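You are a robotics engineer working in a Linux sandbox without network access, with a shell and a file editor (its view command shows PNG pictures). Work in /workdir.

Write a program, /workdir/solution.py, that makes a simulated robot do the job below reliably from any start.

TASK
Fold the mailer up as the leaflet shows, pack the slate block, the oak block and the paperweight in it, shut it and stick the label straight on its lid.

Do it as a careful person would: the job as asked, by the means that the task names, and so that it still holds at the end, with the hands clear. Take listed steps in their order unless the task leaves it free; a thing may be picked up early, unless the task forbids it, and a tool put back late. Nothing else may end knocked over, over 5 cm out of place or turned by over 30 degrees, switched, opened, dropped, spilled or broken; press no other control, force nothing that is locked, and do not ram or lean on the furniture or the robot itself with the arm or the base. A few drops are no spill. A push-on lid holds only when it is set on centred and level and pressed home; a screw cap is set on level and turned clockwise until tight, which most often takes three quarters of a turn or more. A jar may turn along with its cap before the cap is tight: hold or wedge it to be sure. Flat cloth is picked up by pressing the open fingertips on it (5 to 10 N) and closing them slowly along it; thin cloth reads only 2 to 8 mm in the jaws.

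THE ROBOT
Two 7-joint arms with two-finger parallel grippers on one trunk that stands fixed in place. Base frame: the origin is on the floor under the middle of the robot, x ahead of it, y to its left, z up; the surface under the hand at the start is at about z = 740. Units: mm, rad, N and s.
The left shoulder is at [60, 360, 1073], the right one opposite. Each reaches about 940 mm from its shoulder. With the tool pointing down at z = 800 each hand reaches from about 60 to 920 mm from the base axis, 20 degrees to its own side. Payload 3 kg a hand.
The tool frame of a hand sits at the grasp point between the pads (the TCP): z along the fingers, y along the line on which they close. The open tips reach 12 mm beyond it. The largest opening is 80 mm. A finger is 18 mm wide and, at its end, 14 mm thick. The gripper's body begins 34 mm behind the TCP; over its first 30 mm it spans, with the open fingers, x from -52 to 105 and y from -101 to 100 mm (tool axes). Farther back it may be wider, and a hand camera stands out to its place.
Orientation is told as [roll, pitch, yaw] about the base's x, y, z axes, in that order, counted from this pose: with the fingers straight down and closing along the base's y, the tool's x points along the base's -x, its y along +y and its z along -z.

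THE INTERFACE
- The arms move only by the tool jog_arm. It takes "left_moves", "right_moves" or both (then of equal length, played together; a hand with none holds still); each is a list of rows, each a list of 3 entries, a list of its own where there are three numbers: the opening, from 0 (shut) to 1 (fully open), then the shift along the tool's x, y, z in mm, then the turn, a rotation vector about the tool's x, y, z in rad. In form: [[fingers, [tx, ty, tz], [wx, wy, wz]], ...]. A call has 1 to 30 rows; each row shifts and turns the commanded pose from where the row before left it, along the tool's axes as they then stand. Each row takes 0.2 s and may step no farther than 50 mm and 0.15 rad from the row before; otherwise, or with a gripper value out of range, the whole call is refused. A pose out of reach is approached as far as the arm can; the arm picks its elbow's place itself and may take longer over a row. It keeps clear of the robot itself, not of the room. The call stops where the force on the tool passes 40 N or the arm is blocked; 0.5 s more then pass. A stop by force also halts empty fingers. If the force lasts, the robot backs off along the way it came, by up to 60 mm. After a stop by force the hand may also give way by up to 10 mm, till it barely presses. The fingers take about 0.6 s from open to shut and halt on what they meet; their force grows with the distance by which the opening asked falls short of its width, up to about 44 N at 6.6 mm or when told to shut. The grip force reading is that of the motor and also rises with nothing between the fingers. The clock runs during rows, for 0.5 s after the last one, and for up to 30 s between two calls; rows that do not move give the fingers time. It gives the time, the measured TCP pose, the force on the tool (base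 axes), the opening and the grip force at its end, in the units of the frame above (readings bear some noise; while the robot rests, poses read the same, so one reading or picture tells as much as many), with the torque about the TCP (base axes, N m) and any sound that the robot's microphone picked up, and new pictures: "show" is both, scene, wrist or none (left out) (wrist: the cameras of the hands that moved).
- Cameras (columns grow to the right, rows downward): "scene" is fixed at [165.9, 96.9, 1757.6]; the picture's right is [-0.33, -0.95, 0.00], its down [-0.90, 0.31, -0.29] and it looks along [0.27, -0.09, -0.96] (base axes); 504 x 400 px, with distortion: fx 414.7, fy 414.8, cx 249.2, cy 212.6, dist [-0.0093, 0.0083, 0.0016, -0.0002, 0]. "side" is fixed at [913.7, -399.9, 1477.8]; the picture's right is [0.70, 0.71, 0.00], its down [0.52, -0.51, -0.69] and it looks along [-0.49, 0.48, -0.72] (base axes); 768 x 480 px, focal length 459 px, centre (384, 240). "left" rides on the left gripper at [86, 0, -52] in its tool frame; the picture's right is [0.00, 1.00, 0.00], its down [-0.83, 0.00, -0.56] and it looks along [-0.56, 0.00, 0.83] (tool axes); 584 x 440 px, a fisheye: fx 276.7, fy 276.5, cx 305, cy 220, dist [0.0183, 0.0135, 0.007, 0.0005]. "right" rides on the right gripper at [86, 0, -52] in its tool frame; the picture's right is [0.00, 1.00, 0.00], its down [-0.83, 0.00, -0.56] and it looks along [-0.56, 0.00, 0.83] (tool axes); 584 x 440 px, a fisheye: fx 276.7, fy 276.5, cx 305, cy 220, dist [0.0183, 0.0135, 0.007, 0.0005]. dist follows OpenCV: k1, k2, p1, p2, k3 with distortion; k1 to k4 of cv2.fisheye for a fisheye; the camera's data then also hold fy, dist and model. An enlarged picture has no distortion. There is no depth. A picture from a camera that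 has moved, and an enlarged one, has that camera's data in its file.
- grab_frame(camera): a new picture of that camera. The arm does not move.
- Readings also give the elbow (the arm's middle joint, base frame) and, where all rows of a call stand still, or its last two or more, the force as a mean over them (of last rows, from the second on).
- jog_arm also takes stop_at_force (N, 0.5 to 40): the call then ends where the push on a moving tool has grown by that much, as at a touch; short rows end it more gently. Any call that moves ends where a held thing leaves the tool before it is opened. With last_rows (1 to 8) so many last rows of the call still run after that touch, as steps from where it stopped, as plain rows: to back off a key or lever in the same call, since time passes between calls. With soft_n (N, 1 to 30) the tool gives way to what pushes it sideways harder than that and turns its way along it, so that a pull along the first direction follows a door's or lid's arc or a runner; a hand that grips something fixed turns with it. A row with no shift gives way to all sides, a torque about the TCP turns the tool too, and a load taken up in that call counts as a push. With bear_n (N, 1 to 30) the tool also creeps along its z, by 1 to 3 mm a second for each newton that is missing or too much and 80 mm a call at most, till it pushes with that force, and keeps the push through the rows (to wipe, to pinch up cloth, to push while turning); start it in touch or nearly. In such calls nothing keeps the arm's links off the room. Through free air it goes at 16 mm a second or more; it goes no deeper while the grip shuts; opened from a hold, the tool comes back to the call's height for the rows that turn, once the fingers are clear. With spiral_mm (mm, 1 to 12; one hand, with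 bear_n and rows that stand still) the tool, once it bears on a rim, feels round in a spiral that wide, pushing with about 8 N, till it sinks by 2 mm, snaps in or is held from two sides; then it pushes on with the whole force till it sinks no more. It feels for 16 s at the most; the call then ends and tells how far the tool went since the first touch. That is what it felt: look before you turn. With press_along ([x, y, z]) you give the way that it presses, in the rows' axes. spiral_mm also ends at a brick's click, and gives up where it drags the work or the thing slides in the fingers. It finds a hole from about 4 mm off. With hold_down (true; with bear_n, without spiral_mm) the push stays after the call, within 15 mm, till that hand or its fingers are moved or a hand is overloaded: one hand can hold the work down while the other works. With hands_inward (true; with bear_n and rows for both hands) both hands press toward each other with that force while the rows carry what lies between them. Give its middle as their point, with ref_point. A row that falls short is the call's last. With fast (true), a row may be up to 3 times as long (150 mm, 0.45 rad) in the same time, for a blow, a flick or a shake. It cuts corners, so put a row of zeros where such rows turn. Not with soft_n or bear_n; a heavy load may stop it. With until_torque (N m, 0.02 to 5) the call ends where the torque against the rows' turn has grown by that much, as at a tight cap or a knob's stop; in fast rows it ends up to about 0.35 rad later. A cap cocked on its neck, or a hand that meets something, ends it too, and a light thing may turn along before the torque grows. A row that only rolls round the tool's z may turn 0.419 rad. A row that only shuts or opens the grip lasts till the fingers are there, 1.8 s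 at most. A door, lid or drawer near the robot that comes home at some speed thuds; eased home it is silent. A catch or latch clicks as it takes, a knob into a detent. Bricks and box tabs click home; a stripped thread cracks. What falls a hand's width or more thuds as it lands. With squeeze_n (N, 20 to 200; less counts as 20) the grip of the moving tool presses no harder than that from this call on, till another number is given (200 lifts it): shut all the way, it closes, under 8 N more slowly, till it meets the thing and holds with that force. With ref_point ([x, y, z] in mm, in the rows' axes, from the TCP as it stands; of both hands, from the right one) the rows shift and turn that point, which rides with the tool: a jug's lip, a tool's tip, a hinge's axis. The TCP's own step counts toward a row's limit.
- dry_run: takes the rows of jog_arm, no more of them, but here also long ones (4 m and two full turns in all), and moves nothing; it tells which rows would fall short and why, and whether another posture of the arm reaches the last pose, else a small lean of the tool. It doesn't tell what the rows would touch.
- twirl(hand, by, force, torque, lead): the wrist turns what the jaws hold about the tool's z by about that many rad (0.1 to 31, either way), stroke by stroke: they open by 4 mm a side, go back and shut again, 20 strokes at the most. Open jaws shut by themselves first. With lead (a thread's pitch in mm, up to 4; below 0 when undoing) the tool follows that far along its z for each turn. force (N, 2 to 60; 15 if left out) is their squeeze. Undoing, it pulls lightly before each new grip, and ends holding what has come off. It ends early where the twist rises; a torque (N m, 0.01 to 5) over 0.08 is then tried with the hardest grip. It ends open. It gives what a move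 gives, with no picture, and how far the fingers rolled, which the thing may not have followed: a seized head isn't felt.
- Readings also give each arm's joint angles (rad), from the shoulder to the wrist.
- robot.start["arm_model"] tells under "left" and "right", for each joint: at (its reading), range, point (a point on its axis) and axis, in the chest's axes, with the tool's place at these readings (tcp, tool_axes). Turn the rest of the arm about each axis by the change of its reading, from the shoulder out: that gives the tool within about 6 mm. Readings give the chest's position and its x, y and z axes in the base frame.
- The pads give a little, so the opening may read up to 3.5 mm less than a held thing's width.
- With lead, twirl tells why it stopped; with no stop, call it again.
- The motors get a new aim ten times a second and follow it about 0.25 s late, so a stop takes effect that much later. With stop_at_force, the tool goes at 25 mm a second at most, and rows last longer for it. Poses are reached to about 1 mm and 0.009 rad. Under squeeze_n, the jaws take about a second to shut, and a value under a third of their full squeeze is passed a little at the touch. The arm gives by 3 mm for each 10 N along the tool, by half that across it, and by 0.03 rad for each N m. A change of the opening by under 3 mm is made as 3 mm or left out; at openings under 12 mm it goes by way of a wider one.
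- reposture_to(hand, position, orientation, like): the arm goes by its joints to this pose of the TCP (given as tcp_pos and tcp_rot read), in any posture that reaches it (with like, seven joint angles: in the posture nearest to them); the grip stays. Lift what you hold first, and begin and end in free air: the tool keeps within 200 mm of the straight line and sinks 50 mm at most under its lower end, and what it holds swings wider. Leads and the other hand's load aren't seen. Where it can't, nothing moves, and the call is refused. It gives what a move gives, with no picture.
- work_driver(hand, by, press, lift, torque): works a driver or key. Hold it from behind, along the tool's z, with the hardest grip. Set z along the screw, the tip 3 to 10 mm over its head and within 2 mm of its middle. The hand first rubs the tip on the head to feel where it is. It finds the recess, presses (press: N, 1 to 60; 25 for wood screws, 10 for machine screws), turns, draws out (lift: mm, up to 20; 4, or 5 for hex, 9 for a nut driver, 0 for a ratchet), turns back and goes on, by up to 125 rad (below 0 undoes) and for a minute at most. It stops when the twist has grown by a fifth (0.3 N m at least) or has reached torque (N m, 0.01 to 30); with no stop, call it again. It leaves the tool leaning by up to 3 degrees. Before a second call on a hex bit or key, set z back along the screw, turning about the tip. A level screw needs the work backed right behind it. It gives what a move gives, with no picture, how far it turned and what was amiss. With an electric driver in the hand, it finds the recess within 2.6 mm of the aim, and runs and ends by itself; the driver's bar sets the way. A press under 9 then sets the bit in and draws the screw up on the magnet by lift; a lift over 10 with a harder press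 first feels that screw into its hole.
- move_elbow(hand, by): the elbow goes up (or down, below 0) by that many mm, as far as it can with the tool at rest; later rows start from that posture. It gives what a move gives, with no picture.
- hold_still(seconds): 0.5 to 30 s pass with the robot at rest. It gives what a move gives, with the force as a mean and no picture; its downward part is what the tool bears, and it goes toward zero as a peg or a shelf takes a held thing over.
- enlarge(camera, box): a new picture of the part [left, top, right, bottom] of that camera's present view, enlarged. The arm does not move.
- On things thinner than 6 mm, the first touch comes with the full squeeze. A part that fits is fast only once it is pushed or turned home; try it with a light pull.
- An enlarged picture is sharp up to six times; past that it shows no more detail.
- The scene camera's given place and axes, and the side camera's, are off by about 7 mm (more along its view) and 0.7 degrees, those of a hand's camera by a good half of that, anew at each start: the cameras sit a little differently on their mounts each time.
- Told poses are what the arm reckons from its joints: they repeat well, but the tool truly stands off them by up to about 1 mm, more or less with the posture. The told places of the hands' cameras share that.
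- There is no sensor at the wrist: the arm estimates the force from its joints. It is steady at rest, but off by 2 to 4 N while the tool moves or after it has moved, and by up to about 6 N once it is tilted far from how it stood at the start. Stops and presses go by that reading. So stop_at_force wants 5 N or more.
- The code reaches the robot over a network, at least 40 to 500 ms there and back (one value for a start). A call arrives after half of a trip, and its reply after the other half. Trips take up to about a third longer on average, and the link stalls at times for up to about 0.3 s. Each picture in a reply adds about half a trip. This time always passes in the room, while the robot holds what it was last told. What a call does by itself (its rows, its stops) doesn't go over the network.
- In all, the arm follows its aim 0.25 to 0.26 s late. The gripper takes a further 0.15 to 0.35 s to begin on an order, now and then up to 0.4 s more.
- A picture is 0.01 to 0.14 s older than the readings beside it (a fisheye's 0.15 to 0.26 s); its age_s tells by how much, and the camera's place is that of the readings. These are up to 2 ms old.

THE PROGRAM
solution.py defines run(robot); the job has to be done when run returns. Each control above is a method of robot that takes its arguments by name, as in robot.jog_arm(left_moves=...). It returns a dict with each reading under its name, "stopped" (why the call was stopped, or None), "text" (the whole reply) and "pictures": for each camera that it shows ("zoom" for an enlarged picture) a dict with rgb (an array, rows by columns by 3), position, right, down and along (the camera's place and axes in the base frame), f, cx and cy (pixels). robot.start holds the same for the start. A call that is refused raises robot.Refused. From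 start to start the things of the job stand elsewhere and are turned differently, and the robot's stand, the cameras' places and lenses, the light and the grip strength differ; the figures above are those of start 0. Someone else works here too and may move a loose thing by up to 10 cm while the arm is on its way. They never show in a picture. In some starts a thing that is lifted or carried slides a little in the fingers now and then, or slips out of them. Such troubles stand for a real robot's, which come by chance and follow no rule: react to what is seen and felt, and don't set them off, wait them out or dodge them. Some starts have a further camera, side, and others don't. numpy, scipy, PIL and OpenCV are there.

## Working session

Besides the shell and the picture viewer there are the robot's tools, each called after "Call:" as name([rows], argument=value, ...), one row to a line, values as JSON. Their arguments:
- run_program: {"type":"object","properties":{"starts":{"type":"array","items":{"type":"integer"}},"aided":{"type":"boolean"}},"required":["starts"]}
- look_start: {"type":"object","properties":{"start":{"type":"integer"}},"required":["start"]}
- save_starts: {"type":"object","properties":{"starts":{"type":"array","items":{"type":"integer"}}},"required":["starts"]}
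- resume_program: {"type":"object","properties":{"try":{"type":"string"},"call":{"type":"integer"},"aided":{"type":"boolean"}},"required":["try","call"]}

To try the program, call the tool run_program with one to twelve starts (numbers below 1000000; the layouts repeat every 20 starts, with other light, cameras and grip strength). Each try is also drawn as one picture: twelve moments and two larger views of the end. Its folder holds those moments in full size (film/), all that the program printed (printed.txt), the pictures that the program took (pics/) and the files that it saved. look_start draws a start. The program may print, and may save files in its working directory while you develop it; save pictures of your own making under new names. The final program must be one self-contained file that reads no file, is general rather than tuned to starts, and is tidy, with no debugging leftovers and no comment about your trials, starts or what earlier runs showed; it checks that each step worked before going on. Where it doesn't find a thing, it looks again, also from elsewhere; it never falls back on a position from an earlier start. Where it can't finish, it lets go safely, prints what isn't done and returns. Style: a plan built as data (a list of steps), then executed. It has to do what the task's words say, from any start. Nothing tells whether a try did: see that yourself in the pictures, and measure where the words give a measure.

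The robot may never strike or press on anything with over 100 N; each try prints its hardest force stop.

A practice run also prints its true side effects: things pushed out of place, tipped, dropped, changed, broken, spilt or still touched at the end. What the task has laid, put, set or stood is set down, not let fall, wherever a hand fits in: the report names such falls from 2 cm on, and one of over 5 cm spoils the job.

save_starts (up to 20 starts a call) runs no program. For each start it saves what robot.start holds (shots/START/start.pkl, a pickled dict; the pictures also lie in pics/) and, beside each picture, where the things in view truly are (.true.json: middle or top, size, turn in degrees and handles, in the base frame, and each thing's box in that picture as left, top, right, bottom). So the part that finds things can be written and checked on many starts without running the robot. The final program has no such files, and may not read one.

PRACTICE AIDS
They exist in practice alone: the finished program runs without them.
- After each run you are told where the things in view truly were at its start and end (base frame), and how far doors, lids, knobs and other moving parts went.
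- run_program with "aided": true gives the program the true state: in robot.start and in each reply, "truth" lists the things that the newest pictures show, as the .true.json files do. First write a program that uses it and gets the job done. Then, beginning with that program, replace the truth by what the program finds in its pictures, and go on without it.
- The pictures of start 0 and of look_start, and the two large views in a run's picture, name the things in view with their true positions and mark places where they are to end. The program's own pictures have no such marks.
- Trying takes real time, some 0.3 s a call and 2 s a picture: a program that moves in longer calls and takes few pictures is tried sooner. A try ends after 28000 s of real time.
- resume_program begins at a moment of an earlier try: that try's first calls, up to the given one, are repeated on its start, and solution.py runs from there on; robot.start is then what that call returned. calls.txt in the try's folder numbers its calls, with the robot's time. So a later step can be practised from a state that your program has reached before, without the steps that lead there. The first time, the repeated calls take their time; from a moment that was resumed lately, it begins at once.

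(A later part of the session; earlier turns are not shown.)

Call:
run_program(starts=[349,369,352,353,354,355,356,357,358,359,360,361])

```text
start 349: the program ran to its end; ended at 1602 s after 792 calls; force stops 1, the hardest at 40 N; side effects: none; picture: runs/124_start349/film.png
truly, at the start (base frame, mm): mailer middle [356.0, 194.0, 741.0], turned -97.0 degrees; slate block middle [605.0, -1.0, 748.0], turned -135.0 degrees; mailer inside top [360.0, 193.0, 743.0], turned -97.0 degrees; oak block middle [422.0, -135.0, 748.0], turned 94.0 degrees; paperweight middle [514.0, -164.0, 749.0], turned 42.0 degrees; label middle [448.0, 459.0, 815.0], turned -52.0 degrees; mailer right lid wing middle [509.0, 67.0, 741.0], turned to 0.0 degrees (shut 90.0, open 0.0); mailer right back ear middle [425.0, 71.0, 741.0], turned to 0.0 degrees (shut 90.0, open 0.0); mailer leaflet middle [775.0, 90.0, 873.0], turned -96.0 degrees; mailer tuck flap middle [602.0, 162.0, 741.0], turned to -0.0 degrees (shut 90.0, open 0.0); mailer lid middle [523.0, 172.0, 741.0], turned to -0.0 degrees (shut 90.0, open 0.0); mailer right inner wall middle [331.0, -4.0, 741.0], turned to -0.0 degrees (shut 90.0, open 0.0); mailer right wall top middle [336.0, 31.0, 741.0], turned to -0.0 degrees (shut 90.0, open 0.0); mailer right outer wall middle [340.0, 68.0, 741.0], turned to -0.0 degrees (shut 90.0, open 0.0); mailer left back ear middle [453.0, 295.0, 741.0], turned to 0.0 degrees (shut 90.0, open 0.0); lamp plug middle [640.0, -360.0, 932.0], turned 0.0 degrees
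truly, at the end (base frame, mm): mailer middle [446.0, 103.0, 741.0], turned -87.0 degrees; slate block middle [437.0, 155.0, 751.0], turned 4.0 degrees; mailer inside top [450.0, 103.0, 743.0], turned -87.0 degrees; oak block middle [439.0, 115.0, 751.0], turned -176.0 degrees; paperweight middle [440.0, 67.0, 752.0], turned 4.0 degrees; label middle [444.0, 89.0, 808.0], turned -87.0 degrees; silver polish tin lid middle [505.0, -400.0, 879.0], turned -90.0 degrees; silver polish tin middle [505.0, -400.0, 870.0], turned -90.0 degrees; polishing cloth middle [335.0, -404.0, 861.0], its own corners [[236.0, -297.0, 861.0], [225.0, -491.0, 861.0], [422.0, -504.0, 862.0], [433.0, -310.0, 862.0]], 100% lying open; lamp plug middle [640.0, -360.0, 932.0], turned 0.0 degrees; mailer left wall top middle [440.0, 193.0, 808.0], turned to 93.5 degrees (shut 90.0, open 0.0); mailer left lid wing middle [443.0, 186.0, 782.0], turned to 89.0 degrees (shut 90.0, open 0.0); mailer left outer wall middle [440.0, 197.0, 775.0], turned to 89.6 degrees (shut 90.0, open 0.0); mailer left inner wall middle [441.0, 189.0, 775.0], turned to 85.9 degrees (shut 90.0, open 0.0); mailer left front ear middle [411.0, 191.0, 774.0], turned to 89.5 degrees (shut 90.0, open 0.0); mailer left back ear middle [469.0, 195.0, 773.0], turned to 89.5 degrees (shut 90.0, open 0.0)
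truly, parts that move: mailer right lid wing turns from 90 (shut) to 0 (open) degrees: 0 at the start, -8.5 to 92.8 on the way, 88.1 at the end; mailer right back ear turns from 90 (shut) to 0 (open) degrees: 0 at the start, -1.2 to 146.3 on the way, 89.5 at the end; mailer tuck flap turns from 90 (shut) to 0 (open) degrees: -0 at the start, -0.1 to 115.9 on the way, 88.1 at the end; mailer lid turns from 90 (shut) to 0 (open) degrees: -0 at the start, -5.1 to 91.5 on the way, 91.5 at the end; mailer right inner wall turns from 90 (shut) to 0 (open) degrees: -0 at the start, -0 to 109.9 on the way, 87.9 at the end; mailer right wall top turns from 90 (shut) to 0 (open) degrees: -0 at the start, -0 to 95 on the way, 92.5 at the end; mailer right outer wall turns from 90 (shut) to 0 (open) degrees: -0 at the start, -0 to 90.6 on the way, 89.6 at the end; mailer left back ear turns from 90 (shut) to 0 (open) degrees: 0 at the start, -5.8 to 160.6 on the way, 89.5 at the end

start 369: the program ran to its end; ended at 1394 s after 730 calls; force stops 0; side effects: none; picture: runs/124_start369/film.png
truly, at the start (base frame, mm): mailer middle [356.0, 194.0, 741.0], turned -97.0 degrees; slate block middle [605.0, -1.0, 748.0], turned -135.0 degrees; mailer inside top [360.0, 193.0, 743.0], turned -97.0 degrees; oak block middle [422.0, -135.0, 748.0], turned 94.0 degrees; paperweight middle [514.0, -164.0, 749.0], turned 42.0 degrees; label middle [448.0, 459.0, 815.0], turned -52.0 degrees; mailer leaflet middle [775.0, 90.0, 873.0], turned -96.0 degrees; label feeder middle [480.0, 484.0, 777.0], turned -52.0 degrees; mailer right lid wing middle [509.0, 67.0, 741.0], turned to 0.0 degrees (shut 90.0, open 0.0); lamp plug middle [640.0, -360.0, 932.0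], turned 0.0 degrees; mailer tuck flap middle [602.0, 162.0, 741.0], turned to -0.0 degrees (shut 90.0, open 0.0); mailer left back ear middle [453.0, 295.0, 741.0], turned to 0.0 degrees (shut 90.0, open 0.0); mailer left lid wing middle [536.0, 278.0, 741.0], turned to 0.0 degrees (shut 90.0, open 0.0); mailer left inner wall middle [381.0, 392.0, 741.0], turned to -0.0 degrees (shut 90.0, open 0.0); mailer right back ear middle [425.0, 71.0, 741.0], turned to 0.0 degrees (shut 90.0, open 0.0); mailer left wall top middle [377.0, 356.0, 741.0], turned to -0.0 degrees (shut 90.0, open 0.0)
truly, at the end (base frame, mm): mailer middle [479.0, 72.0, 741.0], turned -85.0 degrees; slate block middle [467.0, 123.0, 751.0], turned 5.0 degrees; mailer inside top [483.0, 73.0, 743.0], turned -85.0 degrees; oak block middle [470.0, 83.0, 751.0], turned -175.0 degrees; paperweight middle [475.0, 37.0, 752.0], turned 5.0 degrees; label middle [478.0, 59.0, 808.0], turned -84.0 degrees; silver polish tin lid middle [505.0, -400.0, 879.0], turned -90.0 degrees; silver polish tin middle [505.0, -400.0, 870.0], turned -90.0 degrees; polishing cloth middle [335.0, -404.0, 861.0], its own corners [[236.0, -297.0, 861.0], [225.0, -491.0, 861.0], [422.0, -504.0, 862.0], [433.0, -310.0, 862.0]], 100% lying open; lamp plug middle [640.0, -360.0, 932.0], turned 0.0 degrees; mailer left wall top middle [471.0, 162.0, 808.0], turned to 93.3 degrees (shut 90.0, open 0.0); mailer left lid wing middle [473.0, 155.0, 782.0], turned to 88.5 degrees (shut 90.0, open 0.0); mailer left outer wall middle [470.0, 166.0, 775.0], turned to 89.6 degrees (shut 90.0, open 0.0); mailer left front ear middle [442.0, 160.0, 774.0], turned to 89.5 degrees (shut 90.0, open 0.0); mailer left inner wall middle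 [471.0, 159.0, 775.0], turned to 86.7 degrees (shut 90.0, open 0.0); label feeder middle [480.0, 484.0, 777.0], turned -52.0 degrees
truly, parts that move: mailer right lid wing turns from 90 (shut) to 0 (open) degrees: 0 at the start, -1.3 to 90.7 on the way, 88.5 at the end; mailer tuck flap turns from 90 (shut) to 0 (open) degrees: -0 at the start, -0 to 111.5 on the way, 88.1 at the end; mailer left back ear turns from 90 (shut) to 0 (open) degrees: 0 at the start, -5.8 to 161.7 on the way, 89.5 at the end; mailer left lid wing turns from 90 (shut) to 0 (open) degrees: 0 at the start, -8.1 to 92 on the way, 88.5 at the end; mailer left inner wall turns from 90 (shut) to 0 (open) degrees: -0 at the start, -0 to 109.5 on the way, 86.7 at the end; mailer right back ear turns from 90 (shut) to 0 (open) degrees: 0 at the start, -1.2 to 146.1 on the way, 89.5 at the end; mailer left wall top turns from 90 (shut) to 0 (open) degrees: -0 at the start, -0.7 to 99.1 on the way, 93.3 at the end; mailer left outer wall turns from 90 (shut) to 0 (open) degrees: -0 at the start, -0.3 to 90.5 on the way, 89.6 at the end

start 352: the program ran to its end; ended at 1398 s after 699 calls; force stops 0; side effects: none; picture: runs/124_start352/film.png
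truly, at the start (base frame, mm): mailer middle [484.0, 141.0, 741.0], turned -129.0 degrees; slate block middle [701.0, -135.0, 748.0], turned 49.0 degrees; mailer inside top [487.0, 138.0, 743.0], turned -129.0 degrees; oak block middle [595.0, -157.0, 748.0], turned -124.0 degrees; paperweight middle [792.0, -147.0, 749.0], turned -95.0 degrees; label middle [695.0, 438.0, 815.0], turned -115.0 degrees; silver polish tin lid middle [655.0, -500.0, 879.0], turned -90.0 degrees; mailer left front ear middle [489.0, 281.0, 741.0], turned to -0.0 degrees (shut 90.0, open 0.0); silver polish tin middle [655.0, -500.0, 870.0], turned -90.0 degrees; mailer front wall middle [418.0, 194.0, 741.0], turned to 0.0 degrees (shut 90.0, open 0.0); mailer left outer wall middle [563.0, 240.0, 741.0], turned to -0.0 degrees (shut 90.0, open 0.0); mailer left wall top middle [586.0, 269.0, 741.0], turned to -0.0 degrees (shut 90.0, open 0.0); mailer left inner wall middle [608.0, 297.0, 741.0], turned to -0.0 degrees (shut 90.0, open 0.0); polishing cloth middle [485.0, -504.0, 861.0], its own corners [[386.0, -397.0, 861.0], [375.0, -591.0, 861.0], [572.0, -604.0, 862.0], [583.0, -410.0, 862.0]], 100% lying open; mailer right front ear middle [349.0, 105.0, 741.0], turned to -0.0 degrees (shut 90.0, open 0.0); mailer left back ear middle [620.0, 177.0, 741.0], turned to 0.0 degrees (shut 90.0, open 0.0)
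truly, at the end (base frame, mm): mailer middle [492.0, 36.0, 741.0], turned -90.0 degrees; slate block middle [487.0, 88.0, 751.0], turned -1.0 degrees; mailer inside top [496.0, 36.0, 743.0], turned -90.0 degrees; oak block middle [487.0, 48.0, 751.0], turned 179.0 degrees; paperweight middle [486.0, 0.0, 752.0], turned 0.0 degrees; label middle [491.0, 20.0, 808.0], turned -91.0 degrees; polishing cloth middle [485.0, -504.0, 861.0], its own corners [[386.0, -397.0, 861.0], [375.0, -591.0, 861.0], [572.0, -604.0, 862.0], [583.0, -410.0, 862.0]], 100% lying open; mailer left wall top middle [492.0, 126.0, 808.0], turned to 93.6 degrees (shut 90.0, open 0.0); mailer left front ear middle [463.0, 126.0, 774.0], turned to 89.5 degrees (shut 90.0, open 0.0); mailer left outer wall middle [492.0, 130.0, 775.0], turned to 89.6 degrees (shut 90.0, open 0.0); mailer right wall top middle [491.0, -54.0, 808.0], turned to 93.4 degrees (shut 90.0, open 0.0); mailer left lid wing middle [494.0, 118.0, 782.0], turned to 88.8 degrees (shut 90.0, open 0.0); mailer left inner wall middle [492.0, 122.0, 775.0], turned to 86.0 degrees (shut 90.0, open 0.0); silver polish tin lid middle [655.0, -500.0, 879.0], turned -90.0 degrees; mailer left back ear middle [520.0, 126.0, 773.0], turned to 89.5 degrees (shut 90.0, open 0.0); silver polish tin middle [655.0, -500.0, 870.0], turned -90.0 degrees
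truly, parts that move: mailer left front ear turns from 90 (shut) to 0 (open) degrees: -0 at the start, -10.5 to 160.4 on the way, 89.5 at the end; mailer front wall turns from 90 (shut) to 0 (open) degrees: 0 at the start, 0 to 140.1 on the way, 89.3 at the end; mailer left outer wall turns from 90 (shut) to 0 (open) degrees: -0 at the start, -0.4 to 90.5 on the way, 89.6 at the end; mailer left wall top turns from 90 (shut) to 0 (open) degrees: -0 at the start, -0.6 to 99.1 on the way, 93.6 at the end; mailer left inner wall turns from 90 (shut) to 0 (open) degrees: -0 at the start, -0 to 109.1 on the way, 86 at the end; mailer right front ear turns from 90 (shut) to 0 (open) degrees: -0 at the start, -10.5 to 159.1 on the way, 89.5 at the end; mailer left back ear turns from 90 (shut) to 0 (open) degrees: 0 at the start, -5.5 to 160.9 on the way, 89.5 at the end; mailer right lid wing turns from 90 (shut) to 0 (open) degrees: 0 at the start, -1.4 to 91.5 on the way, 89 at the end

start 353: the program ran to its end; ended at 1446 s after 710 calls; force stops 0; side effects: none; picture: runs/124_start353/film.png
truly, at the start (base frame, mm): mailer middle [459.0, 174.0, 741.0], turned 150.0 degrees; slate block middle [719.0, -74.0, 748.0], turned 42.0 degrees; mailer inside top [457.0, 171.0, 743.0], turned 150.0 degrees; oak block middle [639.0, -233.0, 748.0], turned 38.0 degrees; paperweight middle [542.0, -131.0, 749.0], turned -57.0 degrees; label middle [643.0, 427.0, 815.0], turned -67.0 degrees; mailer front wall middle [502.0, 247.0, 741.0], turned to 0.0 degrees (shut 90.0, open 0.0); mailer right front ear middle [404.0, 303.0, 741.0], turned to -0.0 degrees (shut 90.0, open 0.0); mailer left front ear middle [598.0, 189.0, 741.0], turned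 to -0.0 degrees (shut 90.0, open 0.0); mailer right outer wall middle [349.0, 238.0, 741.0], turned to -0.0 degrees (shut 90.0, open 0.0); mailer back wall middle [416.0, 101.0, 741.0], turned to -0.0 degrees (shut 90.0, open 0.0); mailer left outer wall middle [568.0, 110.0, 741.0], turned to -0.0 degrees (shut 90.0, open 0.0); mailer right wall top middle [318.0, 257.0, 741.0], turned to -0.0 degrees (shut 90.0, open 0.0); mailer right back ear middle [319.0, 159.0, 741.0], turned to 0.0 degrees (shut 90.0, open 0.0); mailer left wall top middle [600.0, 91.0, 741.0], turned to -0.0 degrees (shut 90.0, open 0.0); mailer left back ear middle [514.0, 45.0, 741.0], turned to 0.0 degrees (shut 90.0, open 0.0)
truly, at the end (base frame, mm): mailer middle [504.0, 112.0, 741.0], turned -86.0 degrees; slate block middle [493.0, 164.0, 751.0], turned 4.0 degrees; mailer inside top [508.0, 112.0, 743.0], turned -86.0 degrees; oak block middle [496.0, 124.0, 751.0], turned 4.0 degrees; paperweight middle [499.0, 77.0, 752.0], turned 5.0 degrees; label middle [504.0, 97.0, 808.0], turned -85.0 degrees; polishing cloth middle [435.0, -454.0, 861.0], its own corners [[336.0, -347.0, 861.0], [325.0, -541.0, 861.0], [522.0, -554.0, 862.0], [533.0, -360.0, 862.0]], 100% lying open; mailer left wall top middle [497.0, 202.0, 808.0], turned to 92.5 degrees (shut 90.0, open 0.0); silver polish tin lid middle [605.0, -450.0, 879.0], turned -90.0 degrees; silver polish tin middle [605.0, -450.0, 870.0], turned -90.0 degrees; mailer left front ear middle [468.0, 199.0, 774.0], turned to 89.5 degrees (shut 90.0, open 0.0); mailer left lid wing middle [500.0, 195.0, 782.0], turned to 88.1 degrees (shut 90.0, open 0.0); mailer left outer wall middle [497.0, 205.0, 775.0], turned to 89.6 degrees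 (shut 90.0, open 0.0); mailer left inner wall middle [498.0, 199.0, 776.0], turned to 87.9 degrees (shut 90.0, open 0.0); mailer left back ear middle [526.0, 204.0, 773.0], turned to 89.5 degrees (shut 90.0, open 0.0); mailer lid middle [505.0, 112.0, 806.0], turned to 91.5 degrees (shut 90.0, open 0.0)
truly, parts that move: mailer front wall turns from 90 (shut) to 0 (open) degrees: 0 at the start, 0 to 137.8 on the way, 89.3 at the end; mailer right front ear turns from 90 (shut) to 0 (open) degrees: -0 at the start, -5.8 to 157.6 on the way, 89.5 at the end; mailer left front ear turns from 90 (shut) to 0 (open) degrees: -0 at the start, -5.8 to 161 on the way, 89.5 at the end; mailer right outer wall turns from 90 (shut) to 0 (open) degrees: -0 at the start, -0 to 90.4 on the way, 89.6 at the end; mailer back wall turns from 90 (shut) to 0 (open) degrees: -0 at the start, -0.2 to 91.1 on the way, 91 at the end; mailer left outer wall turns from 90 (shut) to 0 (open) degrees: -0 at the start, -0.2 to 90.5 on the way, 89.6 at the end; mailer right wall top turns from 90 (shut) to 0 (open) degrees: -0 at the start, -0 to 95 on the way, 93.7 at the end; mailer right back ear turns from 90 (shut) to 0 (open) degrees: 0 at the start, -1.2 to 147.3 on the way, 89.5 at the end

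start 354: the program ran to its end; ended at 1572 s after 688 calls; force stops 0; side effects: none; picture: runs/124_start354/film.png
truly, at the start (base frame, mm): mailer middle [364.0, 50.0, 741.0], turned -78.0 degrees; slate block middle [692.0, -154.0, 748.0], turned 94.0 degrees; mailer inside top [368.0, 51.0, 743.0], turned -78.0 degrees; oak block middle [603.0, -119.0, 748.0], turned -155.0 degrees; paperweight middle [684.0, 31.0, 749.0], turned 82.0 degrees; label middle [430.0, 490.0, 815.0], turned -124.0 degrees; silver polish tin lid middle [555.0, -450.0, 879.0], turned -90.0 degrees; mailer right lid wing middle [551.0, -18.0, 741.0], turned to 0.0 degrees (shut 90.0, open 0.0); label feeder middle [463.0, 468.0, 777.0], turned -124.0 degrees; silver polish tin middle [555.0, -450.0, 870.0], turned -90.0 degrees; mailer right back ear middle [469.0, -42.0, 741.0], turned to 0.0 degrees (shut 90.0, open 0.0); mailer right inner wall middle [406.0, -145.0, 741.0], turned to -0.0 degrees (shut 90.0, open 0.0); mailer right wall top middle [399.0, -110.0, 741.0], turned to -0.0 degrees (shut 90.0, open 0.0); mailer right outer wall middle [391.0, -74.0, 741.0], turned to -0.0 degrees (shut 90.0, open 0.0); mailer left lid wing middle [505.0, 190.0, 741.0], turned to 0.0 degrees (shut 90.0, open 0.0); mailer lid middle [529.0, 86.0, 741.0], turned to -0.0 degrees (shut 90.0, open 0.0)
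truly, at the end (base frame, mm): mailer middle [437.0, 79.0, 741.0], turned -99.0 degrees; slate block middle [438.0, 132.0, 751.0], turned 171.0 degrees; mailer inside top [441.0, 79.0, 743.0], turned -99.0 degrees; oak block middle [434.0, 92.0, 751.0], turned 172.0 degrees; paperweight middle [426.0, 45.0, 752.0], turned 171.0 degrees; label middle [434.0, 63.0, 808.0], turned -98.0 degrees; polishing cloth middle [385.0, -454.0, 861.0], its own corners [[286.0, -347.0, 861.0], [275.0, -541.0, 861.0], [472.0, -554.0, 862.0], [483.0, -360.0, 862.0]], 100% lying open; silver polish tin lid middle [555.0, -450.0, 879.0], turned -90.0 degrees; silver polish tin middle [555.0, -450.0, 870.0], turned -90.0 degrees; mailer left wall top middle [451.0, 169.0, 808.0], turned to 93.4 degrees (shut 90.0, open 0.0); lamp plug middle [690.0, -410.0, 932.0], turned 0.0 degrees; label feeder middle [463.0, 468.0, 777.0], turned -124.0 degrees; mailer left lid wing middle [452.0, 161.0, 782.0], turned to 89.0 degrees (shut 90.0, open 0.0); mailer left outer wall middle [452.0, 172.0, 775.0], turned to 89.6 degrees (shut 90.0, open 0.0); mailer left front ear middle [422.0, 173.0, 774.0], turned to 89.5 degrees (shut 90.0, open 0.0); mailer left inner wall middle [451.0, 165.0, 775.0], turned to 86.1 degrees (shut 90.0, open 0.0)
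truly, parts that move: mailer right lid wing turns from 90 (shut) to 0 (open) degrees: 0 at the start, -1.4 to 89.4 on the way, 88.1 at the end; mailer right back ear turns from 90 (shut) to 0 (open) degrees: 0 at the start, -5.9 to 145.8 on the way, 89.5 at the end; mailer right inner wall turns from 90 (shut) to 0 (open) degrees: -0 at the start, -0 to 110.2 on the way, 87.4 at the end; mailer right wall top turns from 90 (shut) to 0 (open) degrees: -0 at the start, -0.6 to 95 on the way, 93 at the end; mailer right outer wall turns from 90 (shut) to 0 (open) degrees: -0 at the start, -0 to 90.4 on the way, 89.6 at the end; mailer left lid wing turns from 90 (shut) to 0 (open) degrees: 0 at the start, -7.8 to 94 on the way, 89 at the end; mailer lid turns from 90 (shut) to 0 (open) degrees: -0 at the start, -5 to 91.5 on the way, 91.5 at the end; mailer left back ear turns from 90 (shut) to 0 (open) degrees: 0 at the start, -1.2 to 161.7 on the way, 89.5 at the end

start 355: the program ran to its end; ended at 1420 s after 643 calls; force stops 0; side effects: none; picture: runs/124_start355/film.png
truly, at the start (base frame, mm): mailer middle [375.0, 118.0, 741.0], turned -120.0 degrees; slate block middle [679.0, -91.0, 748.0], turned 163.0 degrees; mailer inside top [378.0, 116.0, 743.0], turned -120.0 degrees; oak block middle [614.0, -231.0, 748.0], turned -137.0 degrees; paperweight middle [527.0, -216.0, 749.0], turned 97.0 degrees; label middle [612.0, 353.0, 815.0], turned -58.0 degrees; label feeder middle [646.0, 375.0, 777.0], turned -58.0 degrees; mailer left back ear middle [503.0, 174.0, 741.0], turned to 0.0 degrees (shut 90.0, open 0.0); mailer left lid wing middle [574.0, 127.0, 741.0], turned to 0.0 degrees (shut 90.0, open 0.0); mailer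 left inner wall middle [474.0, 291.0, 741.0], turned to -0.0 degrees (shut 90.0, open 0.0); mailer right lid wing middle [468.0, -58.0, 741.0], turned to 0.0 degrees (shut 90.0, open 0.0); mailer left wall top middle [456.0, 260.0, 741.0], turned to -0.0 degrees (shut 90.0, open 0.0); mailer left outer wall middle [438.0, 228.0, 741.0], turned to -0.0 degrees (shut 90.0, open 0.0); mailer tuck flap middle [590.0, -6.0, 741.0], turned to -0.0 degrees (shut 90.0, open 0.0); silver polish tin lid middle [555.0, -500.0, 879.0], turned -90.0 degrees; mailer lid middle [521.0, 34.0, 741.0], turned to -0.0 degrees (shut 90.0, open 0.0)
truly, at the end (base frame, mm): mailer middle [477.0, 35.0, 741.0], turned -85.0 degrees; slate block middle [464.0, 86.0, 751.0], turned 5.0 degrees; mailer inside top [481.0, 35.0, 743.0], turned -85.0 degrees; oak block middle [469.0, 46.0, 751.0], turned -175.0 degrees; paperweight middle [472.0, -1.0, 752.0], turned -175.0 degrees; label middle [476.0, 20.0, 808.0], turned -86.0 degrees; polishing cloth middle [385.0, -504.0, 861.0], its own corners [[286.0, -397.0, 861.0], [275.0, -591.0, 861.0], [472.0, -604.0, 862.0], [483.0, -410.0, 862.0]], 100% lying open; silver polish tin lid middle [555.0, -500.0, 879.0], turned -90.0 degrees; silver polish tin middle [555.0, -500.0, 870.0], turned -90.0 degrees; mailer left wall top middle [469.0, 125.0, 808.0], turned to 93.5 degrees (shut 90.0, open 0.0); mailer left outer wall middle [469.0, 128.0, 775.0], turned to 89.6 degrees (shut 90.0, open 0.0); mailer left lid wing middle [472.0, 118.0, 782.0], turned to 88.6 degrees (shut 90.0, open 0.0); mailer left front ear middle [440.0, 122.0, 774.0], turned to 89.5 degrees (shut 90.0, open 0.0); mailer right wall top middle [485.0, -55.0, 808.0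], turned to 94.0 degrees (shut 90.0, open 0.0); mailer left inner wall middle [470.0, 121.0, 775.0], turned to 86.4 degrees (shut 90.0, open 0.0); mailer left back ear middle [497.0, 127.0, 773.0], turned to 89.5 degrees (shut 90.0, open 0.0)
truly, parts that move: mailer left back ear turns from 90 (shut) to 0 (open) degrees: 0 at the start, -1.2 to 161.4 on the way, 89.5 at the end; mailer left lid wing turns from 90 (shut) to 0 (open) degrees: 0 at the start, -1.4 to 92.7 on the way, 88.6 at the end; mailer left inner wall turns from 90 (shut) to 0 (open) degrees: -0 at the start, -0.3 to 109.3 on the way, 86.4 at the end; mailer right lid wing turns from 90 (shut) to 0 (open) degrees: 0 at the start, -8 to 92.9 on the way, 88.8 at the end; mailer left wall top turns from 90 (shut) to 0 (open) degrees: -0 at the start, -0.3 to 99 on the way, 93.5 at the end; mailer left outer wall turns from 90 (shut) to 0 (open) degrees: -0 at the start, -1 to 90.5 on the way, 89.6 at the end; mailer tuck flap turns from 90 (shut) to 0 (open) degrees: -0 at the start, -0 to 111.4 on the way, 88.1 at the end; mailer lid turns from 90 (shut) to 0 (open) degrees: -0 at the start, -4.5 to 91.5 on the way, 91.5 at the end

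start 356: the program ran to its end; ended at 1828 s after 831 calls; force stops 0; side effects: none; picture: runs/124_start356/film.png
truly, at the start (base frame, mm): mailer middle [525.0, 28.0, 741.0], turned -2.0 degrees; slate block middle [704.0, -99.0, 748.0], turned -112.0 degrees; mailer inside top [525.0, 32.0, 743.0], turned -2.0 degrees; oak block middle [647.0, -202.0, 748.0], turned -29.0 degrees; paperweight middle [492.0, -184.0, 749.0], turned -17.0 degrees; label middle [697.0, 447.0, 815.0], turned -111.0 degrees; mailer tuck flap middle [534.0, 276.0, 741.0], turned to -0.0 degrees (shut 90.0, open 0.0); mailer lid middle [531.0, 196.0, 741.0], turned to -0.0 degrees (shut 90.0, open 0.0); mailer right lid wing middle [638.0, 192.0, 741.0], turned to 0.0 degrees (shut 90.0, open 0.0); lamp plug middle [740.0, -460.0, 932.0], turned 0.0 degrees; mailer front wall middle [522.0, -57.0, 741.0], turned to 0.0 degrees (shut 90.0, open 0.0); mailer left lid wing middle [424.0, 200.0, 741.0], turned to 0.0 degrees (shut 90.0, open 0.0); silver polish tin lid middle [605.0, -500.0, 879.0], turned -90.0 degrees; mailer right front ear middle [635.0, -59.0, 741.0], turned to -0.0 degrees (shut 90.0, open 0.0); mailer back wall middle [528.0, 113.0, 741.0], turned to -0.0 degrees (shut 90.0, open 0.0); silver polish tin middle [605.0, -500.0, 870.0], turned -90.0 degrees
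truly, at the end (base frame, mm): mailer middle [533.0, 26.0, 741.0], turned -87.0 degrees; slate block middle [524.0, 78.0, 751.0], turned 3.0 degrees; mailer inside top [537.0, 26.0, 743.0], turned -87.0 degrees; oak block middle [526.0, 38.0, 751.0], turned 3.0 degrees; paperweight middle [530.0, -10.0, 752.0], turned -177.0 degrees; label middle [532.0, 10.0, 808.0], turned -87.0 degrees; polishing cloth middle [435.0, -504.0, 861.0], its own corners [[336.0, -397.0, 861.0], [325.0, -591.0, 861.0], [522.0, -604.0, 862.0], [533.0, -410.0, 862.0]], 100% lying open; silver polish tin lid middle [605.0, -500.0, 879.0], turned -90.0 degrees; silver polish tin middle [605.0, -500.0, 870.0], turned -90.0 degrees; mailer left wall top middle [528.0, 116.0, 808.0], turned to 92.9 degrees (shut 90.0, open 0.0); mailer right wall top middle [538.0, -64.0, 808.0], turned to 92.8 degrees (shut 90.0, open 0.0); mailer left front ear middle [499.0, 114.0, 774.0], turned to 89.5 degrees (shut 90.0, open 0.0); mailer left outer wall middle [528.0, 119.0, 775.0], turned to 89.6 degrees (shut 90.0, open 0.0); mailer left lid wing middle [531.0, 109.0, 782.0], turned to 88.1 degrees (shut 90.0, open 0.0); mailer left inner wall middle [529.0, 113.0, 776.0], turned to 87.5 degrees (shut 90.0, open 0.0); mailer right front ear middle [509.0, -66.0, 774.0], turned to 89.5 degrees (shut 90.0, open 0.0)
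truly, parts that move: mailer tuck flap turns from 90 (shut) to 0 (open) degrees: -0 at the start, -1.6 to 126.6 on the way, 88.1 at the end; mailer lid turns from 90 (shut) to 0 (open) degrees: -0 at the start, -4.9 to 91.5 on the way, 91.5 at the end; mailer right lid wing turns from 90 (shut) to 0 (open) degrees: 0 at the start, -7.5 to 89.8 on the way, 88.1 at the end; mailer front wall turns from 90 (shut) to 0 (open) degrees: 0 at the start, 0 to 140.2 on the way, 89.3 at the end; mailer left lid wing turns from 90 (shut) to 0 (open) degrees: 0 at the start, -1.3 to 90.5 on the way, 88.1 at the end; mailer right front ear turns from 90 (shut) to 0 (open) degrees: -0 at the start, -10.7 to 156 on the way, 89.5 at the end; mailer back wall turns from 90 (shut) to 0 (open) degrees: -0 at the start, -0.2 to 91.2 on the way, 91 at the end; mailer left back ear turns from 90 (shut) to 0 (open) degrees: 0 at the start, -6.7 to 160.5 on the way, 89.5 at the end

start 357: the program ran to its end; ended at 1587 s after 707 calls; force stops 0; side effects: none; picture: runs/124_start357/film.png
truly, at the start (base frame, mm): mailer middle [535.0, 118.0, 741.0], turned -71.0 degrees; slate block middle [431.0, -171.0, 748.0], turned -37.0 degrees; mailer inside top [539.0, 119.0, 743.0], turned -71.0 degrees; oak block middle [605.0, -191.0, 748.0], turned -127.0 degrees; paperweight middle [765.0, -137.0, 749.0], turned 159.0 degrees; label middle [544.0, 394.0, 815.0], turned -82.0 degrees; label feeder middle [584.0, 400.0, 777.0], turned -82.0 degrees; mailer left lid wing middle [660.0, 273.0, 741.0], turned to 0.0 degrees (shut 90.0, open 0.0); mailer left back ear middle [578.0, 251.0, 741.0], turned to 0.0 degrees (shut 90.0, open 0.0); mailer left wall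 top middle [483.0, 273.0, 741.0], turned to -0.0 degrees (shut 90.0, open 0.0); mailer left inner wall middle [471.0, 307.0, 741.0], turned to -0.0 degrees (shut 90.0, open 0.0); mailer left outer wall middle [495.0, 239.0, 741.0], turned to -0.0 degrees (shut 90.0, open 0.0); mailer lid middle [695.0, 172.0, 741.0], turned to -0.0 degrees (shut 90.0, open 0.0); mailer right inner wall middle [599.0, -71.0, 741.0], turned to -0.0 degrees (shut 90.0, open 0.0); mailer back wall middle [616.0, 145.0, 741.0], turned to -0.0 degrees (shut 90.0, open 0.0); mailer right wall top middle [587.0, -37.0, 741.0], turned to -0.0 degrees (shut 90.0, open 0.0)
truly, at the end (base frame, mm): mailer middle [448.0, 31.0, 741.0], turned -86.0 degrees; slate block middle [438.0, 83.0, 751.0], turned 4.0 degrees; mailer inside top [452.0, 31.0, 743.0], turned -86.0 degrees; oak block middle [440.0, 43.0, 751.0], turned 4.0 degrees; paperweight middle [444.0, -6.0, 752.0], turned -176.0 degrees; label middle [447.0, 16.0, 808.0], turned -86.0 degrees; polishing cloth middle [435.0, -504.0, 861.0], its own corners [[336.0, -397.0, 861.0], [325.0, -591.0, 861.0], [522.0, -604.0, 862.0], [533.0, -410.0, 862.0]], 100% lying open; mailer left wall top middle [441.0, 121.0, 808.0], turned to 93.1 degrees (shut 90.0, open 0.0); silver polish tin lid middle [605.0, -500.0, 879.0], turned -90.0 degrees; silver polish tin middle [605.0, -500.0, 870.0], turned -90.0 degrees; label feeder middle [584.0, 400.0, 777.0], turned -82.0 degrees; mailer right wall top middle [454.0, -59.0, 808.0], turned to 93.3 degrees (shut 90.0, open 0.0); mailer left outer wall middle [441.0, 124.0, 775.0], turned to 89.6 degrees (shut 90.0, open 0.0); mailer left lid wing middle [444.0, 113.0, 782.0], turned to 88.1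 degrees (shut 90.0, open 0.0); mailer left inner wall middle [442.0, 117.0, 775.0], turned to 87.3 degrees (shut 90.0, open 0.0); mailer left front ear middle [412.0, 118.0, 774.0], turned to 89.5 degrees (shut 90.0, open 0.0)
truly, parts that move: mailer left lid wing turns from 90 (shut) to 0 (open) degrees: 0 at the start, -1.3 to 89.9 on the way, 88.1 at the end; mailer left back ear turns from 90 (shut) to 0 (open) degrees: 0 at the start, -1.2 to 160.8 on the way, 89.5 at the end; mailer left wall top turns from 90 (shut) to 0 (open) degrees: -0 at the start, -0 to 99.1 on the way, 93.1 at the end; mailer left inner wall turns from 90 (shut) to 0 (open) degrees: -0 at the start, -0 to 110.6 on the way, 87.3 at the end; mailer left outer wall turns from 90 (shut) to 0 (open) degrees: -0 at the start, -0.6 to 90.5 on the way, 89.6 at the end; mailer lid turns from 90 (shut) to 0 (open) degrees: -0 at the start, -5.1 to 91.5 on the way, 91.5 at the end; mailer right inner wall turns from 90 (shut) to 0 (open) degrees: -0 at the start, -0 to 109.3 on the way, 87.1 at the end; mailer back wall turns from 90 (shut) to 0 (open) degrees: -0 at the start, -0.2 to 91.2 on the way, 91.1 at the end

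start 358: the program ran to its end; ended at 1281 s after 698 calls; force stops 0; side effects: none; picture: runs/124_start358/film.png
truly, at the start (base frame, mm): mailer middle [523.0, 149.0, 741.0], turned -88.0 degrees; slate block middle [814.0, -150.0, 748.0], turned -90.0 degrees; mailer inside top [527.0, 149.0, 743.0], turned -88.0 degrees; oak block middle [659.0, -68.0, 748.0], turned -178.0 degrees; paperweight middle [729.0, -253.0, 749.0], turned -1.0 degrees; label middle [647.0, 379.0, 815.0], turned -83.0 degrees; silver polish tin lid middle [705.0, -450.0, 879.0], turned -90.0 degrees; polishing cloth middle [535.0, -455.0, 861.0], its own corners [[436.0, -347.0, 861.0], [425.0, -541.0, 861.0], [622.0, -554.0, 862.0], [633.0, -360.0, 862.0]], 100% lying open; silver polish tin middle [705.0, -450.0, 870.0], turned -90.0 degrees; lamp plug middle [840.0, -410.0, 932.0], turned 0.0 degrees; mailer left front ear middle [435.0, 258.0, 741.0], turned to -0.0 degrees (shut 90.0, open 0.0); mailer left outer wall middle [518.0, 275.0, 741.0], turned to -0.0 degrees (shut 90.0, open 0.0); mailer left wall top middle [517.0, 312.0, 741.0], turned to -0.0 degrees (shut 90.0, open 0.0); mailer left inner wall middle [516.0, 348.0, 741.0], turned to -0.0 degrees (shut 90.0, open 0.0); mailer right inner wall middle [531.0, -51.0, 741.0], turned to -0.0 degrees (shut 90.0, open 0.0); mailer front wall middle [438.0, 145.0, 741.0], turned to 0.0 degrees (shut 90.0, open 0.0)
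truly, at the end (base frame, mm): mailer middle [489.0, 85.0, 741.0], turned -74.0 degrees; slate block middle [469.0, 134.0, 751.0], turned 16.0 degrees; mailer inside top [492.0, 86.0, 743.0], turned -74.0 degrees; oak block middle [481.0, 97.0, 751.0], turned 16.0 degrees; label middle [490.0, 69.0, 808.0], turned -74.0 degrees; polishing cloth middle [535.0, -455.0, 861.0], its own corners [[436.0, -347.0, 861.0], [425.0, -541.0, 861.0], [622.0, -554.0, 862.0], [633.0, -360.0, 862.0]], 100% lying open; mailer left wall top middle [463.0, 171.0, 808.0], turned to 93.7 degrees (shut 90.0, open 0.0); mailer left lid wing middle [468.0, 164.0, 782.0], turned to 89.0 degrees (shut 90.0, open 0.0); mailer left outer wall middle [463.0, 175.0, 775.0], turned to 89.6 degrees (shut 90.0, open 0.0); mailer left inner wall middle [465.0, 168.0, 775.0], turned to 85.8 degrees (shut 90.0, open 0.0); mailer left back ear middle [491.0, 179.0, 773.0], turned to 89.5 degrees (shut 90.0, open 0.0); mailer left front ear middle [436.0, 163.0, 774.0], turned to 89.5 degrees (shut 90.0, open 0.0); mailer lid middle [489.0, 85.0, 806.0], turned to 91.5 degrees (shut 90.0, open 0.0); silver polish tin lid middle [705.0, -450.0, 879.0], turned -90.0 degrees; silver polish tin middle [705.0, -450.0, 870.0], turned -90.0 degrees; mailer back wall middle [538.0, 99.0, 775.0], turned to 90.9 degrees (shut 90.0, open 0.0)
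truly, parts that move: mailer left front ear turns from 90 (shut) to 0 (open) degrees: -0 at the start, -10.7 to 160.5 on the way, 89.5 at the end; mailer left outer wall turns from 90 (shut) to 0 (open) degrees: -0 at the start, -1 to 90.5 on the way, 89.6 at the end; mailer left wall top turns from 90 (shut) to 0 (open) degrees: -0 at the start, -0.2 to 99.1 on the way, 93.7 at the end; mailer left inner wall turns from 90 (shut) to 0 (open) degrees: -0 at the start, -0.2 to 109.4 on the way, 85.8 at the end; mailer right inner wall turns from 90 (shut) to 0 (open) degrees: -0 at the start, -0 to 112.1 on the way, 87.1 at the end; mailer front wall turns from 90 (shut) to 0 (open) degrees: 0 at the start, 0 to 140.2 on the way, 89.3 at the end; mailer left back ear turns from 90 (shut) to 0 (open) degrees: 0 at the start, -1.2 to 161 on the way, 89.5 at the end; mailer right wall top turns from 90 (shut) to 0 (open) degrees: -0 at the start, -0.7 to 95 on the way, 93.2 at the end

start 359: the program ran to its end; ended at 1422 s after 711 calls; force stops 0; side effects: none; picture: runs/124_start359/film.png
truly, at the start (base frame, mm): mailer middle [381.0, 53.0, 741.0], turned -71.0 degrees; slate block middle [643.0, -136.0, 748.0], turned 156.0 degrees; mailer inside top [385.0, 54.0, 743.0], turned -71.0 degrees; oak block middle [552.0, -151.0, 748.0], turned -166.0 degrees; paperweight middle [321.0, -218.0, 749.0], turned -45.0 degrees; label middle [545.0, 410.0, 815.0], turned -78.0 degrees; mailer left lid wing middle [506.0, 207.0, 741.0], turned to 0.0 degrees (shut 90.0, open 0.0); label feeder middle [584.0, 418.0, 777.0], turned -78.0 degrees; mailer tuck flap middle [616.0, 132.0, 741.0], turned to -0.0 degrees (shut 90.0, open 0.0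); mailer lid middle [540.0, 106.0, 741.0], turned to -0.0 degrees (shut 90.0, open 0.0); mailer left back ear middle [424.0, 186.0, 741.0], turned to 0.0 degrees (shut 90.0, open 0.0); silver polish tin lid middle [555.0, -500.0, 879.0], turned -90.0 degrees; lamp plug middle [690.0, -460.0, 932.0], turned 0.0 degrees; mailer right inner wall middle [444.0, -137.0, 741.0], turned to -0.0 degrees (shut 90.0, open 0.0); silver polish tin middle [555.0, -500.0, 870.0], turned -90.0 degrees; mailer right wall top middle [433.0, -103.0, 741.0], turned to -0.0 degrees (shut 90.0, open 0.0)
truly, at the end (base frame, mm): mailer middle [450.0, 31.0, 741.0], turned -86.0 degrees; slate block middle [440.0, 81.0, 751.0], turned -176.0 degrees; mailer inside top [454.0, 31.0, 743.0], turned -86.0 degrees; oak block middle [443.0, 41.0, 751.0], turned 4.0 degrees; paperweight middle [448.0, -6.0, 752.0], turned -176.0 degrees; label middle [450.0, 14.0, 808.0], turned -86.0 degrees; polishing cloth middle [385.0, -504.0, 861.0], its own corners [[286.0, -397.0, 861.0], [275.0, -591.0, 861.0], [472.0, -604.0, 862.0], [483.0, -410.0, 862.0]], 100% lying open; silver polish tin lid middle [555.0, -500.0, 879.0], turned -90.0 degrees; silver polish tin middle [555.0, -500.0, 870.0], turned -90.0 degrees; mailer left wall top middle [443.0, 121.0, 808.0], turned to 93.5 degrees (shut 90.0, open 0.0); label feeder middle [584.0, 418.0, 777.0], turned -78.0 degrees; lamp plug middle [690.0, -460.0, 932.0], turned 0.0 degrees; mailer right wall top middle [457.0, -59.0, 808.0], turned to 93.6 degrees (shut 90.0, open 0.0); mailer left outer wall middle [443.0, 124.0, 775.0], turned to 89.6 degrees (shut 90.0, open 0.0); mailer left lid wing middle [446.0, 113.0, 782.0], turned to 88.9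 degrees (shut 90.0, open 0.0); mailer left inner wall middle [444.0, 117.0, 775.0], turned to 86.1 degrees (shut 90.0, open 0.0)
truly, parts that move: mailer left lid wing turns from 90 (shut) to 0 (open) degrees: 0 at the start, -1.3 to 90.6 on the way, 88.9 at the end; mailer tuck flap turns from 90 (shut) to 0 (open) degrees: -0 at the start, -1.6 to 117.1 on the way, 88.1 at the end; mailer lid turns from 90 (shut) to 0 (open) degrees: -0 at the start, -4.8 to 91.5 on the way, 91.5 at the end; mailer left back ear turns from 90 (shut) to 0 (open) degrees: 0 at the start, -1.2 to 160.8 on the way, 89.5 at the end; mailer right inner wall turns from 90 (shut) to 0 (open) degrees: -0 at the start, -0 to 109.9 on the way, 86.7 at the end; mailer right wall top turns from 90 (shut) to 0 (open) degrees: -0 at the start, -0.6 to 95 on the way, 93.6 at the end; mailer right outer wall turns from 90 (shut) to 0 (open) degrees: -0 at the start, -0 to 90.4 on the way, 89.6 at the end; mailer right back ear turns from 90 (shut) to 0 (open) degrees: 0 at the start, -6.7 to 148.3 on the way, 89.5 at the end

start 360: the program ran to its end; ended at 1563 s after 705 calls; force stops 0; side effects: none; picture: runs/124_start360/film.png
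truly, at the start (base frame, mm): mailer middle [357.0, 135.0, 741.0], turned -65.0 degrees; slate block middle [608.0, -68.0, 748.0], turned -150.0 degrees; mailer inside top [360.0, 136.0, 743.0], turned -65.0 degrees; oak block middle [707.0, -150.0, 748.0], turned -143.0 degrees; paperweight middle [514.0, -224.0, 749.0], turned -55.0 degrees; label middle [548.0, 406.0, 815.0], turned -72.0 degrees; lamp plug middle [690.0, -460.0, 932.0], turned 0.0 degrees; mailer tuck flap middle [582.0, 238.0, 741.0], turned to -0.0 degrees (shut 90.0, open 0.0); mailer lid middle [510.0, 205.0, 741.0], turned to -0.0 degrees (shut 90.0, open 0.0); label feeder middle [586.0, 419.0, 777.0], turned -72.0 degrees; mailer left lid wing middle [465.0, 301.0, 741.0], turned to 0.0 degrees (shut 90.0, open 0.0); mailer back wall middle [434.0, 170.0, 741.0], turned to -0.0 degrees (shut 90.0, open 0.0); mailer right lid wing middle [554.0, 107.0, 741.0], turned to 0.0 degrees (shut 90.0, open 0.0); mailer left back ear middle [386.0, 272.0, 741.0], turned to 0.0 degrees (shut 90.0, open 0.0); mailer leaflet middle [870.0, 87.0, 873.0], turned -87.0 degrees; mailer right inner wall middle [439.0, -47.0, 741.0], turned to -0.0 degrees (shut 90.0, open 0.0)
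truly, at the end (base frame, mm): mailer middle [445.0, 31.0, 741.0], turned -86.0 degrees; slate block middle [435.0, 83.0, 751.0], turned -176.0 degrees; mailer inside top [449.0, 31.0, 743.0], turned -86.0 degrees; oak block middle [437.0, 43.0, 751.0], turned -176.0 degrees; label middle [444.0, 17.0, 808.0], turned -87.0 degrees; polishing cloth middle [385.0, -504.0, 861.0], its own corners [[286.0, -397.0, 861.0], [275.0, -591.0, 861.0], [472.0, -604.0, 862.0], [483.0, -410.0, 862.0]], 100% lying open; silver polish tin lid middle [555.0, -500.0, 879.0], turned -90.0 degrees; silver polish tin middle [555.0, -500.0, 870.0], turned -90.0 degrees; mailer left wall top middle [439.0, 121.0, 808.0], turned to 93.6 degrees (shut 90.0, open 0.0); lamp plug middle [690.0, -460.0, 932.0], turned 0.0 degrees; label feeder middle [586.0, 419.0, 777.0], turned -72.0 degrees; mailer right wall top middle [451.0, -59.0, 808.0], turned to 93.3 degrees (shut 90.0, open 0.0); mailer left outer wall middle [439.0, 124.0, 775.0], turned to 89.6 degrees (shut 90.0, open 0.0); mailer left lid wing middle [442.0, 113.0, 782.0], turned to 89.0 degrees (shut 90.0, open 0.0); mailer left inner wall middle [439.0, 117.0, 775.0], turned to 85.9 degrees (shut 90.0, open 0.0); mailer left back ear middle [467.0, 123.0, 773.0], turned to 89.5 degrees (shut 90.0, open 0.0)
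truly, parts that move: mailer tuck flap turns from 90 (shut) to 0 (open) degrees: -0 at the start, -1.6 to 123.5 on the way, 88.1 at the end; mailer lid turns from 90 (shut) to 0 (open) degrees: -0 at the start, -5.4 to 91.5 on the way, 91.5 at the end; mailer left lid wing turns from 90 (shut) to 0 (open) degrees: 0 at the start, -1.3 to 90.2 on the way, 89 at the end; mailer back wall turns from 90 (shut) to 0 (open) degrees: -0 at the start, -0.2 to 91.2 on the way, 91.1 at the end; mailer right lid wing turns from 90 (shut) to 0 (open) degrees: 0 at the start, -7.5 to 92.1 on the way, 88.1 at the end; mailer left back ear turns from 90 (shut) to 0 (open) degrees: 0 at the start, -1.2 to 161.1 on the way, 89.5 at the end; mailer right inner wall turns from 90 (shut) to 0 (open) degrees: -0 at the start, -0 to 110.5 on the way, 87.1 at the end; mailer left outer wall turns from 90 (shut) to 0 (open) degrees: -0 at the start, -0 to 90.5 on the way, 89.6 at the end

start 361: the program ran to its end; ended at 1586 s after 746 calls; force stops 0; side effects: none; picture: runs/124_start361/film.png
truly, at the start (base frame, mm): mailer middle [612.0, 166.0, 741.0], turned 177.0 degrees; slate block middle [634.0, -288.0, 748.0], turned 50.0 degrees; mailer inside top [612.0, 162.0, 743.0], turned 177.0 degrees; oak block middle [725.0, -261.0, 748.0], turned -24.0 degrees; paperweight middle [569.0, -191.0, 749.0], turned 28.0 degrees; label middle [641.0, 435.0, 815.0], turned -90.0 degrees; mailer right front ear middle [504.0, 255.0, 741.0], turned to -0.0 degrees (shut 90.0, open 0.0); mailer right outer wall middle [485.0, 172.0, 741.0], turned to -0.0 degrees (shut 90.0, open 0.0); mailer right wall top middle [448.0, 174.0, 741.0], turned to -0.0 degrees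 (shut 90.0, open 0.0); mailer front wall middle [616.0, 250.0, 741.0], turned to 0.0 degrees (shut 90.0, open 0.0); mailer right inner wall middle [413.0, 176.0, 741.0], turned to -0.0 degrees (shut 90.0, open 0.0); mailer right back ear middle [495.0, 88.0, 741.0], turned to 0.0 degrees (shut 90.0, open 0.0); mailer back wall middle [608.0, 81.0, 741.0], turned to -0.0 degrees (shut 90.0, open 0.0); mailer left front ear middle [729.0, 244.0, 741.0], turned to -0.0 degrees (shut 90.0, open 0.0); mailer right lid wing middle [497.0, 4.0, 741.0], turned to 0.0 degrees (shut 90.0, open 0.0); mailer tuck flap middle [599.0, -82.0, 741.0], turned to -0.0 degrees (shut 90.0, open 0.0)
truly, at the end (base frame, mm): mailer middle [513.0, 70.0, 741.0], turned -89.0 degrees; slate block middle [506.0, 121.0, 751.0], turned -179.0 degrees; mailer inside top [517.0, 70.0, 743.0], turned -89.0 degrees; oak block middle [508.0, 81.0, 751.0], turned 1.0 degrees; paperweight middle [509.0, 34.0, 752.0], turned -179.0 degrees; label middle [511.0, 55.0, 808.0], turned -89.0 degrees; polishing cloth middle [485.0, -504.0, 861.0], its own corners [[386.0, -397.0, 861.0], [375.0, -591.0, 861.0], [572.0, -604.0, 862.0], [583.0, -410.0, 862.0]], 100% lying open; mailer left wall top middle [512.0, 160.0, 808.0], turned to 94.0 degrees (shut 90.0, open 0.0); mailer left front ear middle [483.0, 160.0, 774.0], turned to 89.5 degrees (shut 90.0, open 0.0); mailer left outer wall middle [512.0, 164.0, 775.0], turned to 89.6 degrees (shut 90.0, open 0.0); mailer left lid wing middle [514.0, 152.0, 782.0], turned to 89.0 degrees (shut 90.0, open 0.0); mailer left inner wall middle [512.0, 156.0, 775.0], turned to 85.5 degrees (shut 90.0, open 0.0); mailer left back ear middle [540.0, 161.0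, 773.0], turned to 89.5 degrees (shut 90.0, open 0.0); silver polish tin lid middle [655.0, -500.0, 879.0], turned -90.0 degrees; silver polish tin middle [655.0, -500.0, 870.0], turned -90.0 degrees; mailer lid middle [513.0, 70.0, 806.0], turned to 91.5 degrees (shut 90.0, open 0.0)
truly, parts that move: mailer right front ear turns from 90 (shut) to 0 (open) degrees: -0 at the start, -11.7 to 158.1 on the way, 89.5 at the end; mailer right outer wall turns from 90 (shut) to 0 (open) degrees: -0 at the start, -0 to 90.6 on the way, 89.6 at the end; mailer right wall top turns from 90 (shut) to 0 (open) degrees: -0 at the start, -0 to 95 on the way, 93.4 at the end; mailer front wall turns from 90 (shut) to 0 (open) degrees: 0 at the start, 0 to 140.6 on the way, 89.3 at the end; mailer right inner wall turns from 90 (shut) to 0 (open) degrees: -0 at the start, -0 to 110.9 on the way, 87 at the end; mailer right back ear turns from 90 (shut) to 0 (open) degrees: 0 at the start, -1.2 to 146.4 on the way, 89.5 at the end; mailer back wall turns from 90 (shut) to 0 (open) degrees: -0 at the start, -0.2 to 91.2 on the way, 91.1 at the end; mailer left front ear turns from 90 (shut) to 0 (open) degrees: -0 at the start, -11.7 to 160.1 on the way, 89.5 at the end
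```

```bash
cd /workdir; cmp solution.py old/solution_v15.py && echo same; wc -c runs/124_*/printed.txt | tr '\n' ' '; python3 - <<'EOF'
import glob, cv2, numpy as np
def sheet(tiles, cols, name):
    while len(tiles) % cols: tiles.append(tiles[0] * 0)
    cv2.imwrite(name, np.vstack([np.hstack(tiles[i:i + cols]) for i in range(0, len(tiles), cols)]))
def tile(f, size, text):
    im = cv2.resize(cv2.imread(f), size, interpolation=cv2.INTER_AREA); cv2.putText(im, text, (4, 16), 0, .55, (0, 255, 255), 1); return im
tiles = []
for s in (358, 360):
    fs = sorted(glob.glob(f'runs/124_start{s}/pics/*_scene.png'))
    for f in fs[-10:-6]: tiles.append(tile(f, (504, 400), f'{s} {f[-13:]}'))
sheet(tiles, 4, 'tmp/a.png')
tiles = [tile(sorted(glob.glob(d + '/pics/*_left.png'))[-1], (438, 330), d[-3:]) for d in sorted(glob.glob('runs/124_*'))]
sheet(tiles, 4, 'tmp/b.png')
EOF
```

```text
same
0 runs/124_start349/printed.txt 0 runs/124_start352/printed.txt 0 runs/124_start353/printed.txt 0 runs/124_start354/printed.txt 0 runs/124_start355/printed.txt 0 runs/124_start356/printed.txt 0 runs/124_start357/printed.txt 0 runs/124_start358/printed.txt 0 runs/124_start359/printed.txt 0 runs/124_start360/printed.txt 0 runs/124_start361/printed.txt 0 runs/124_start369/printed.txt 0 total 
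```

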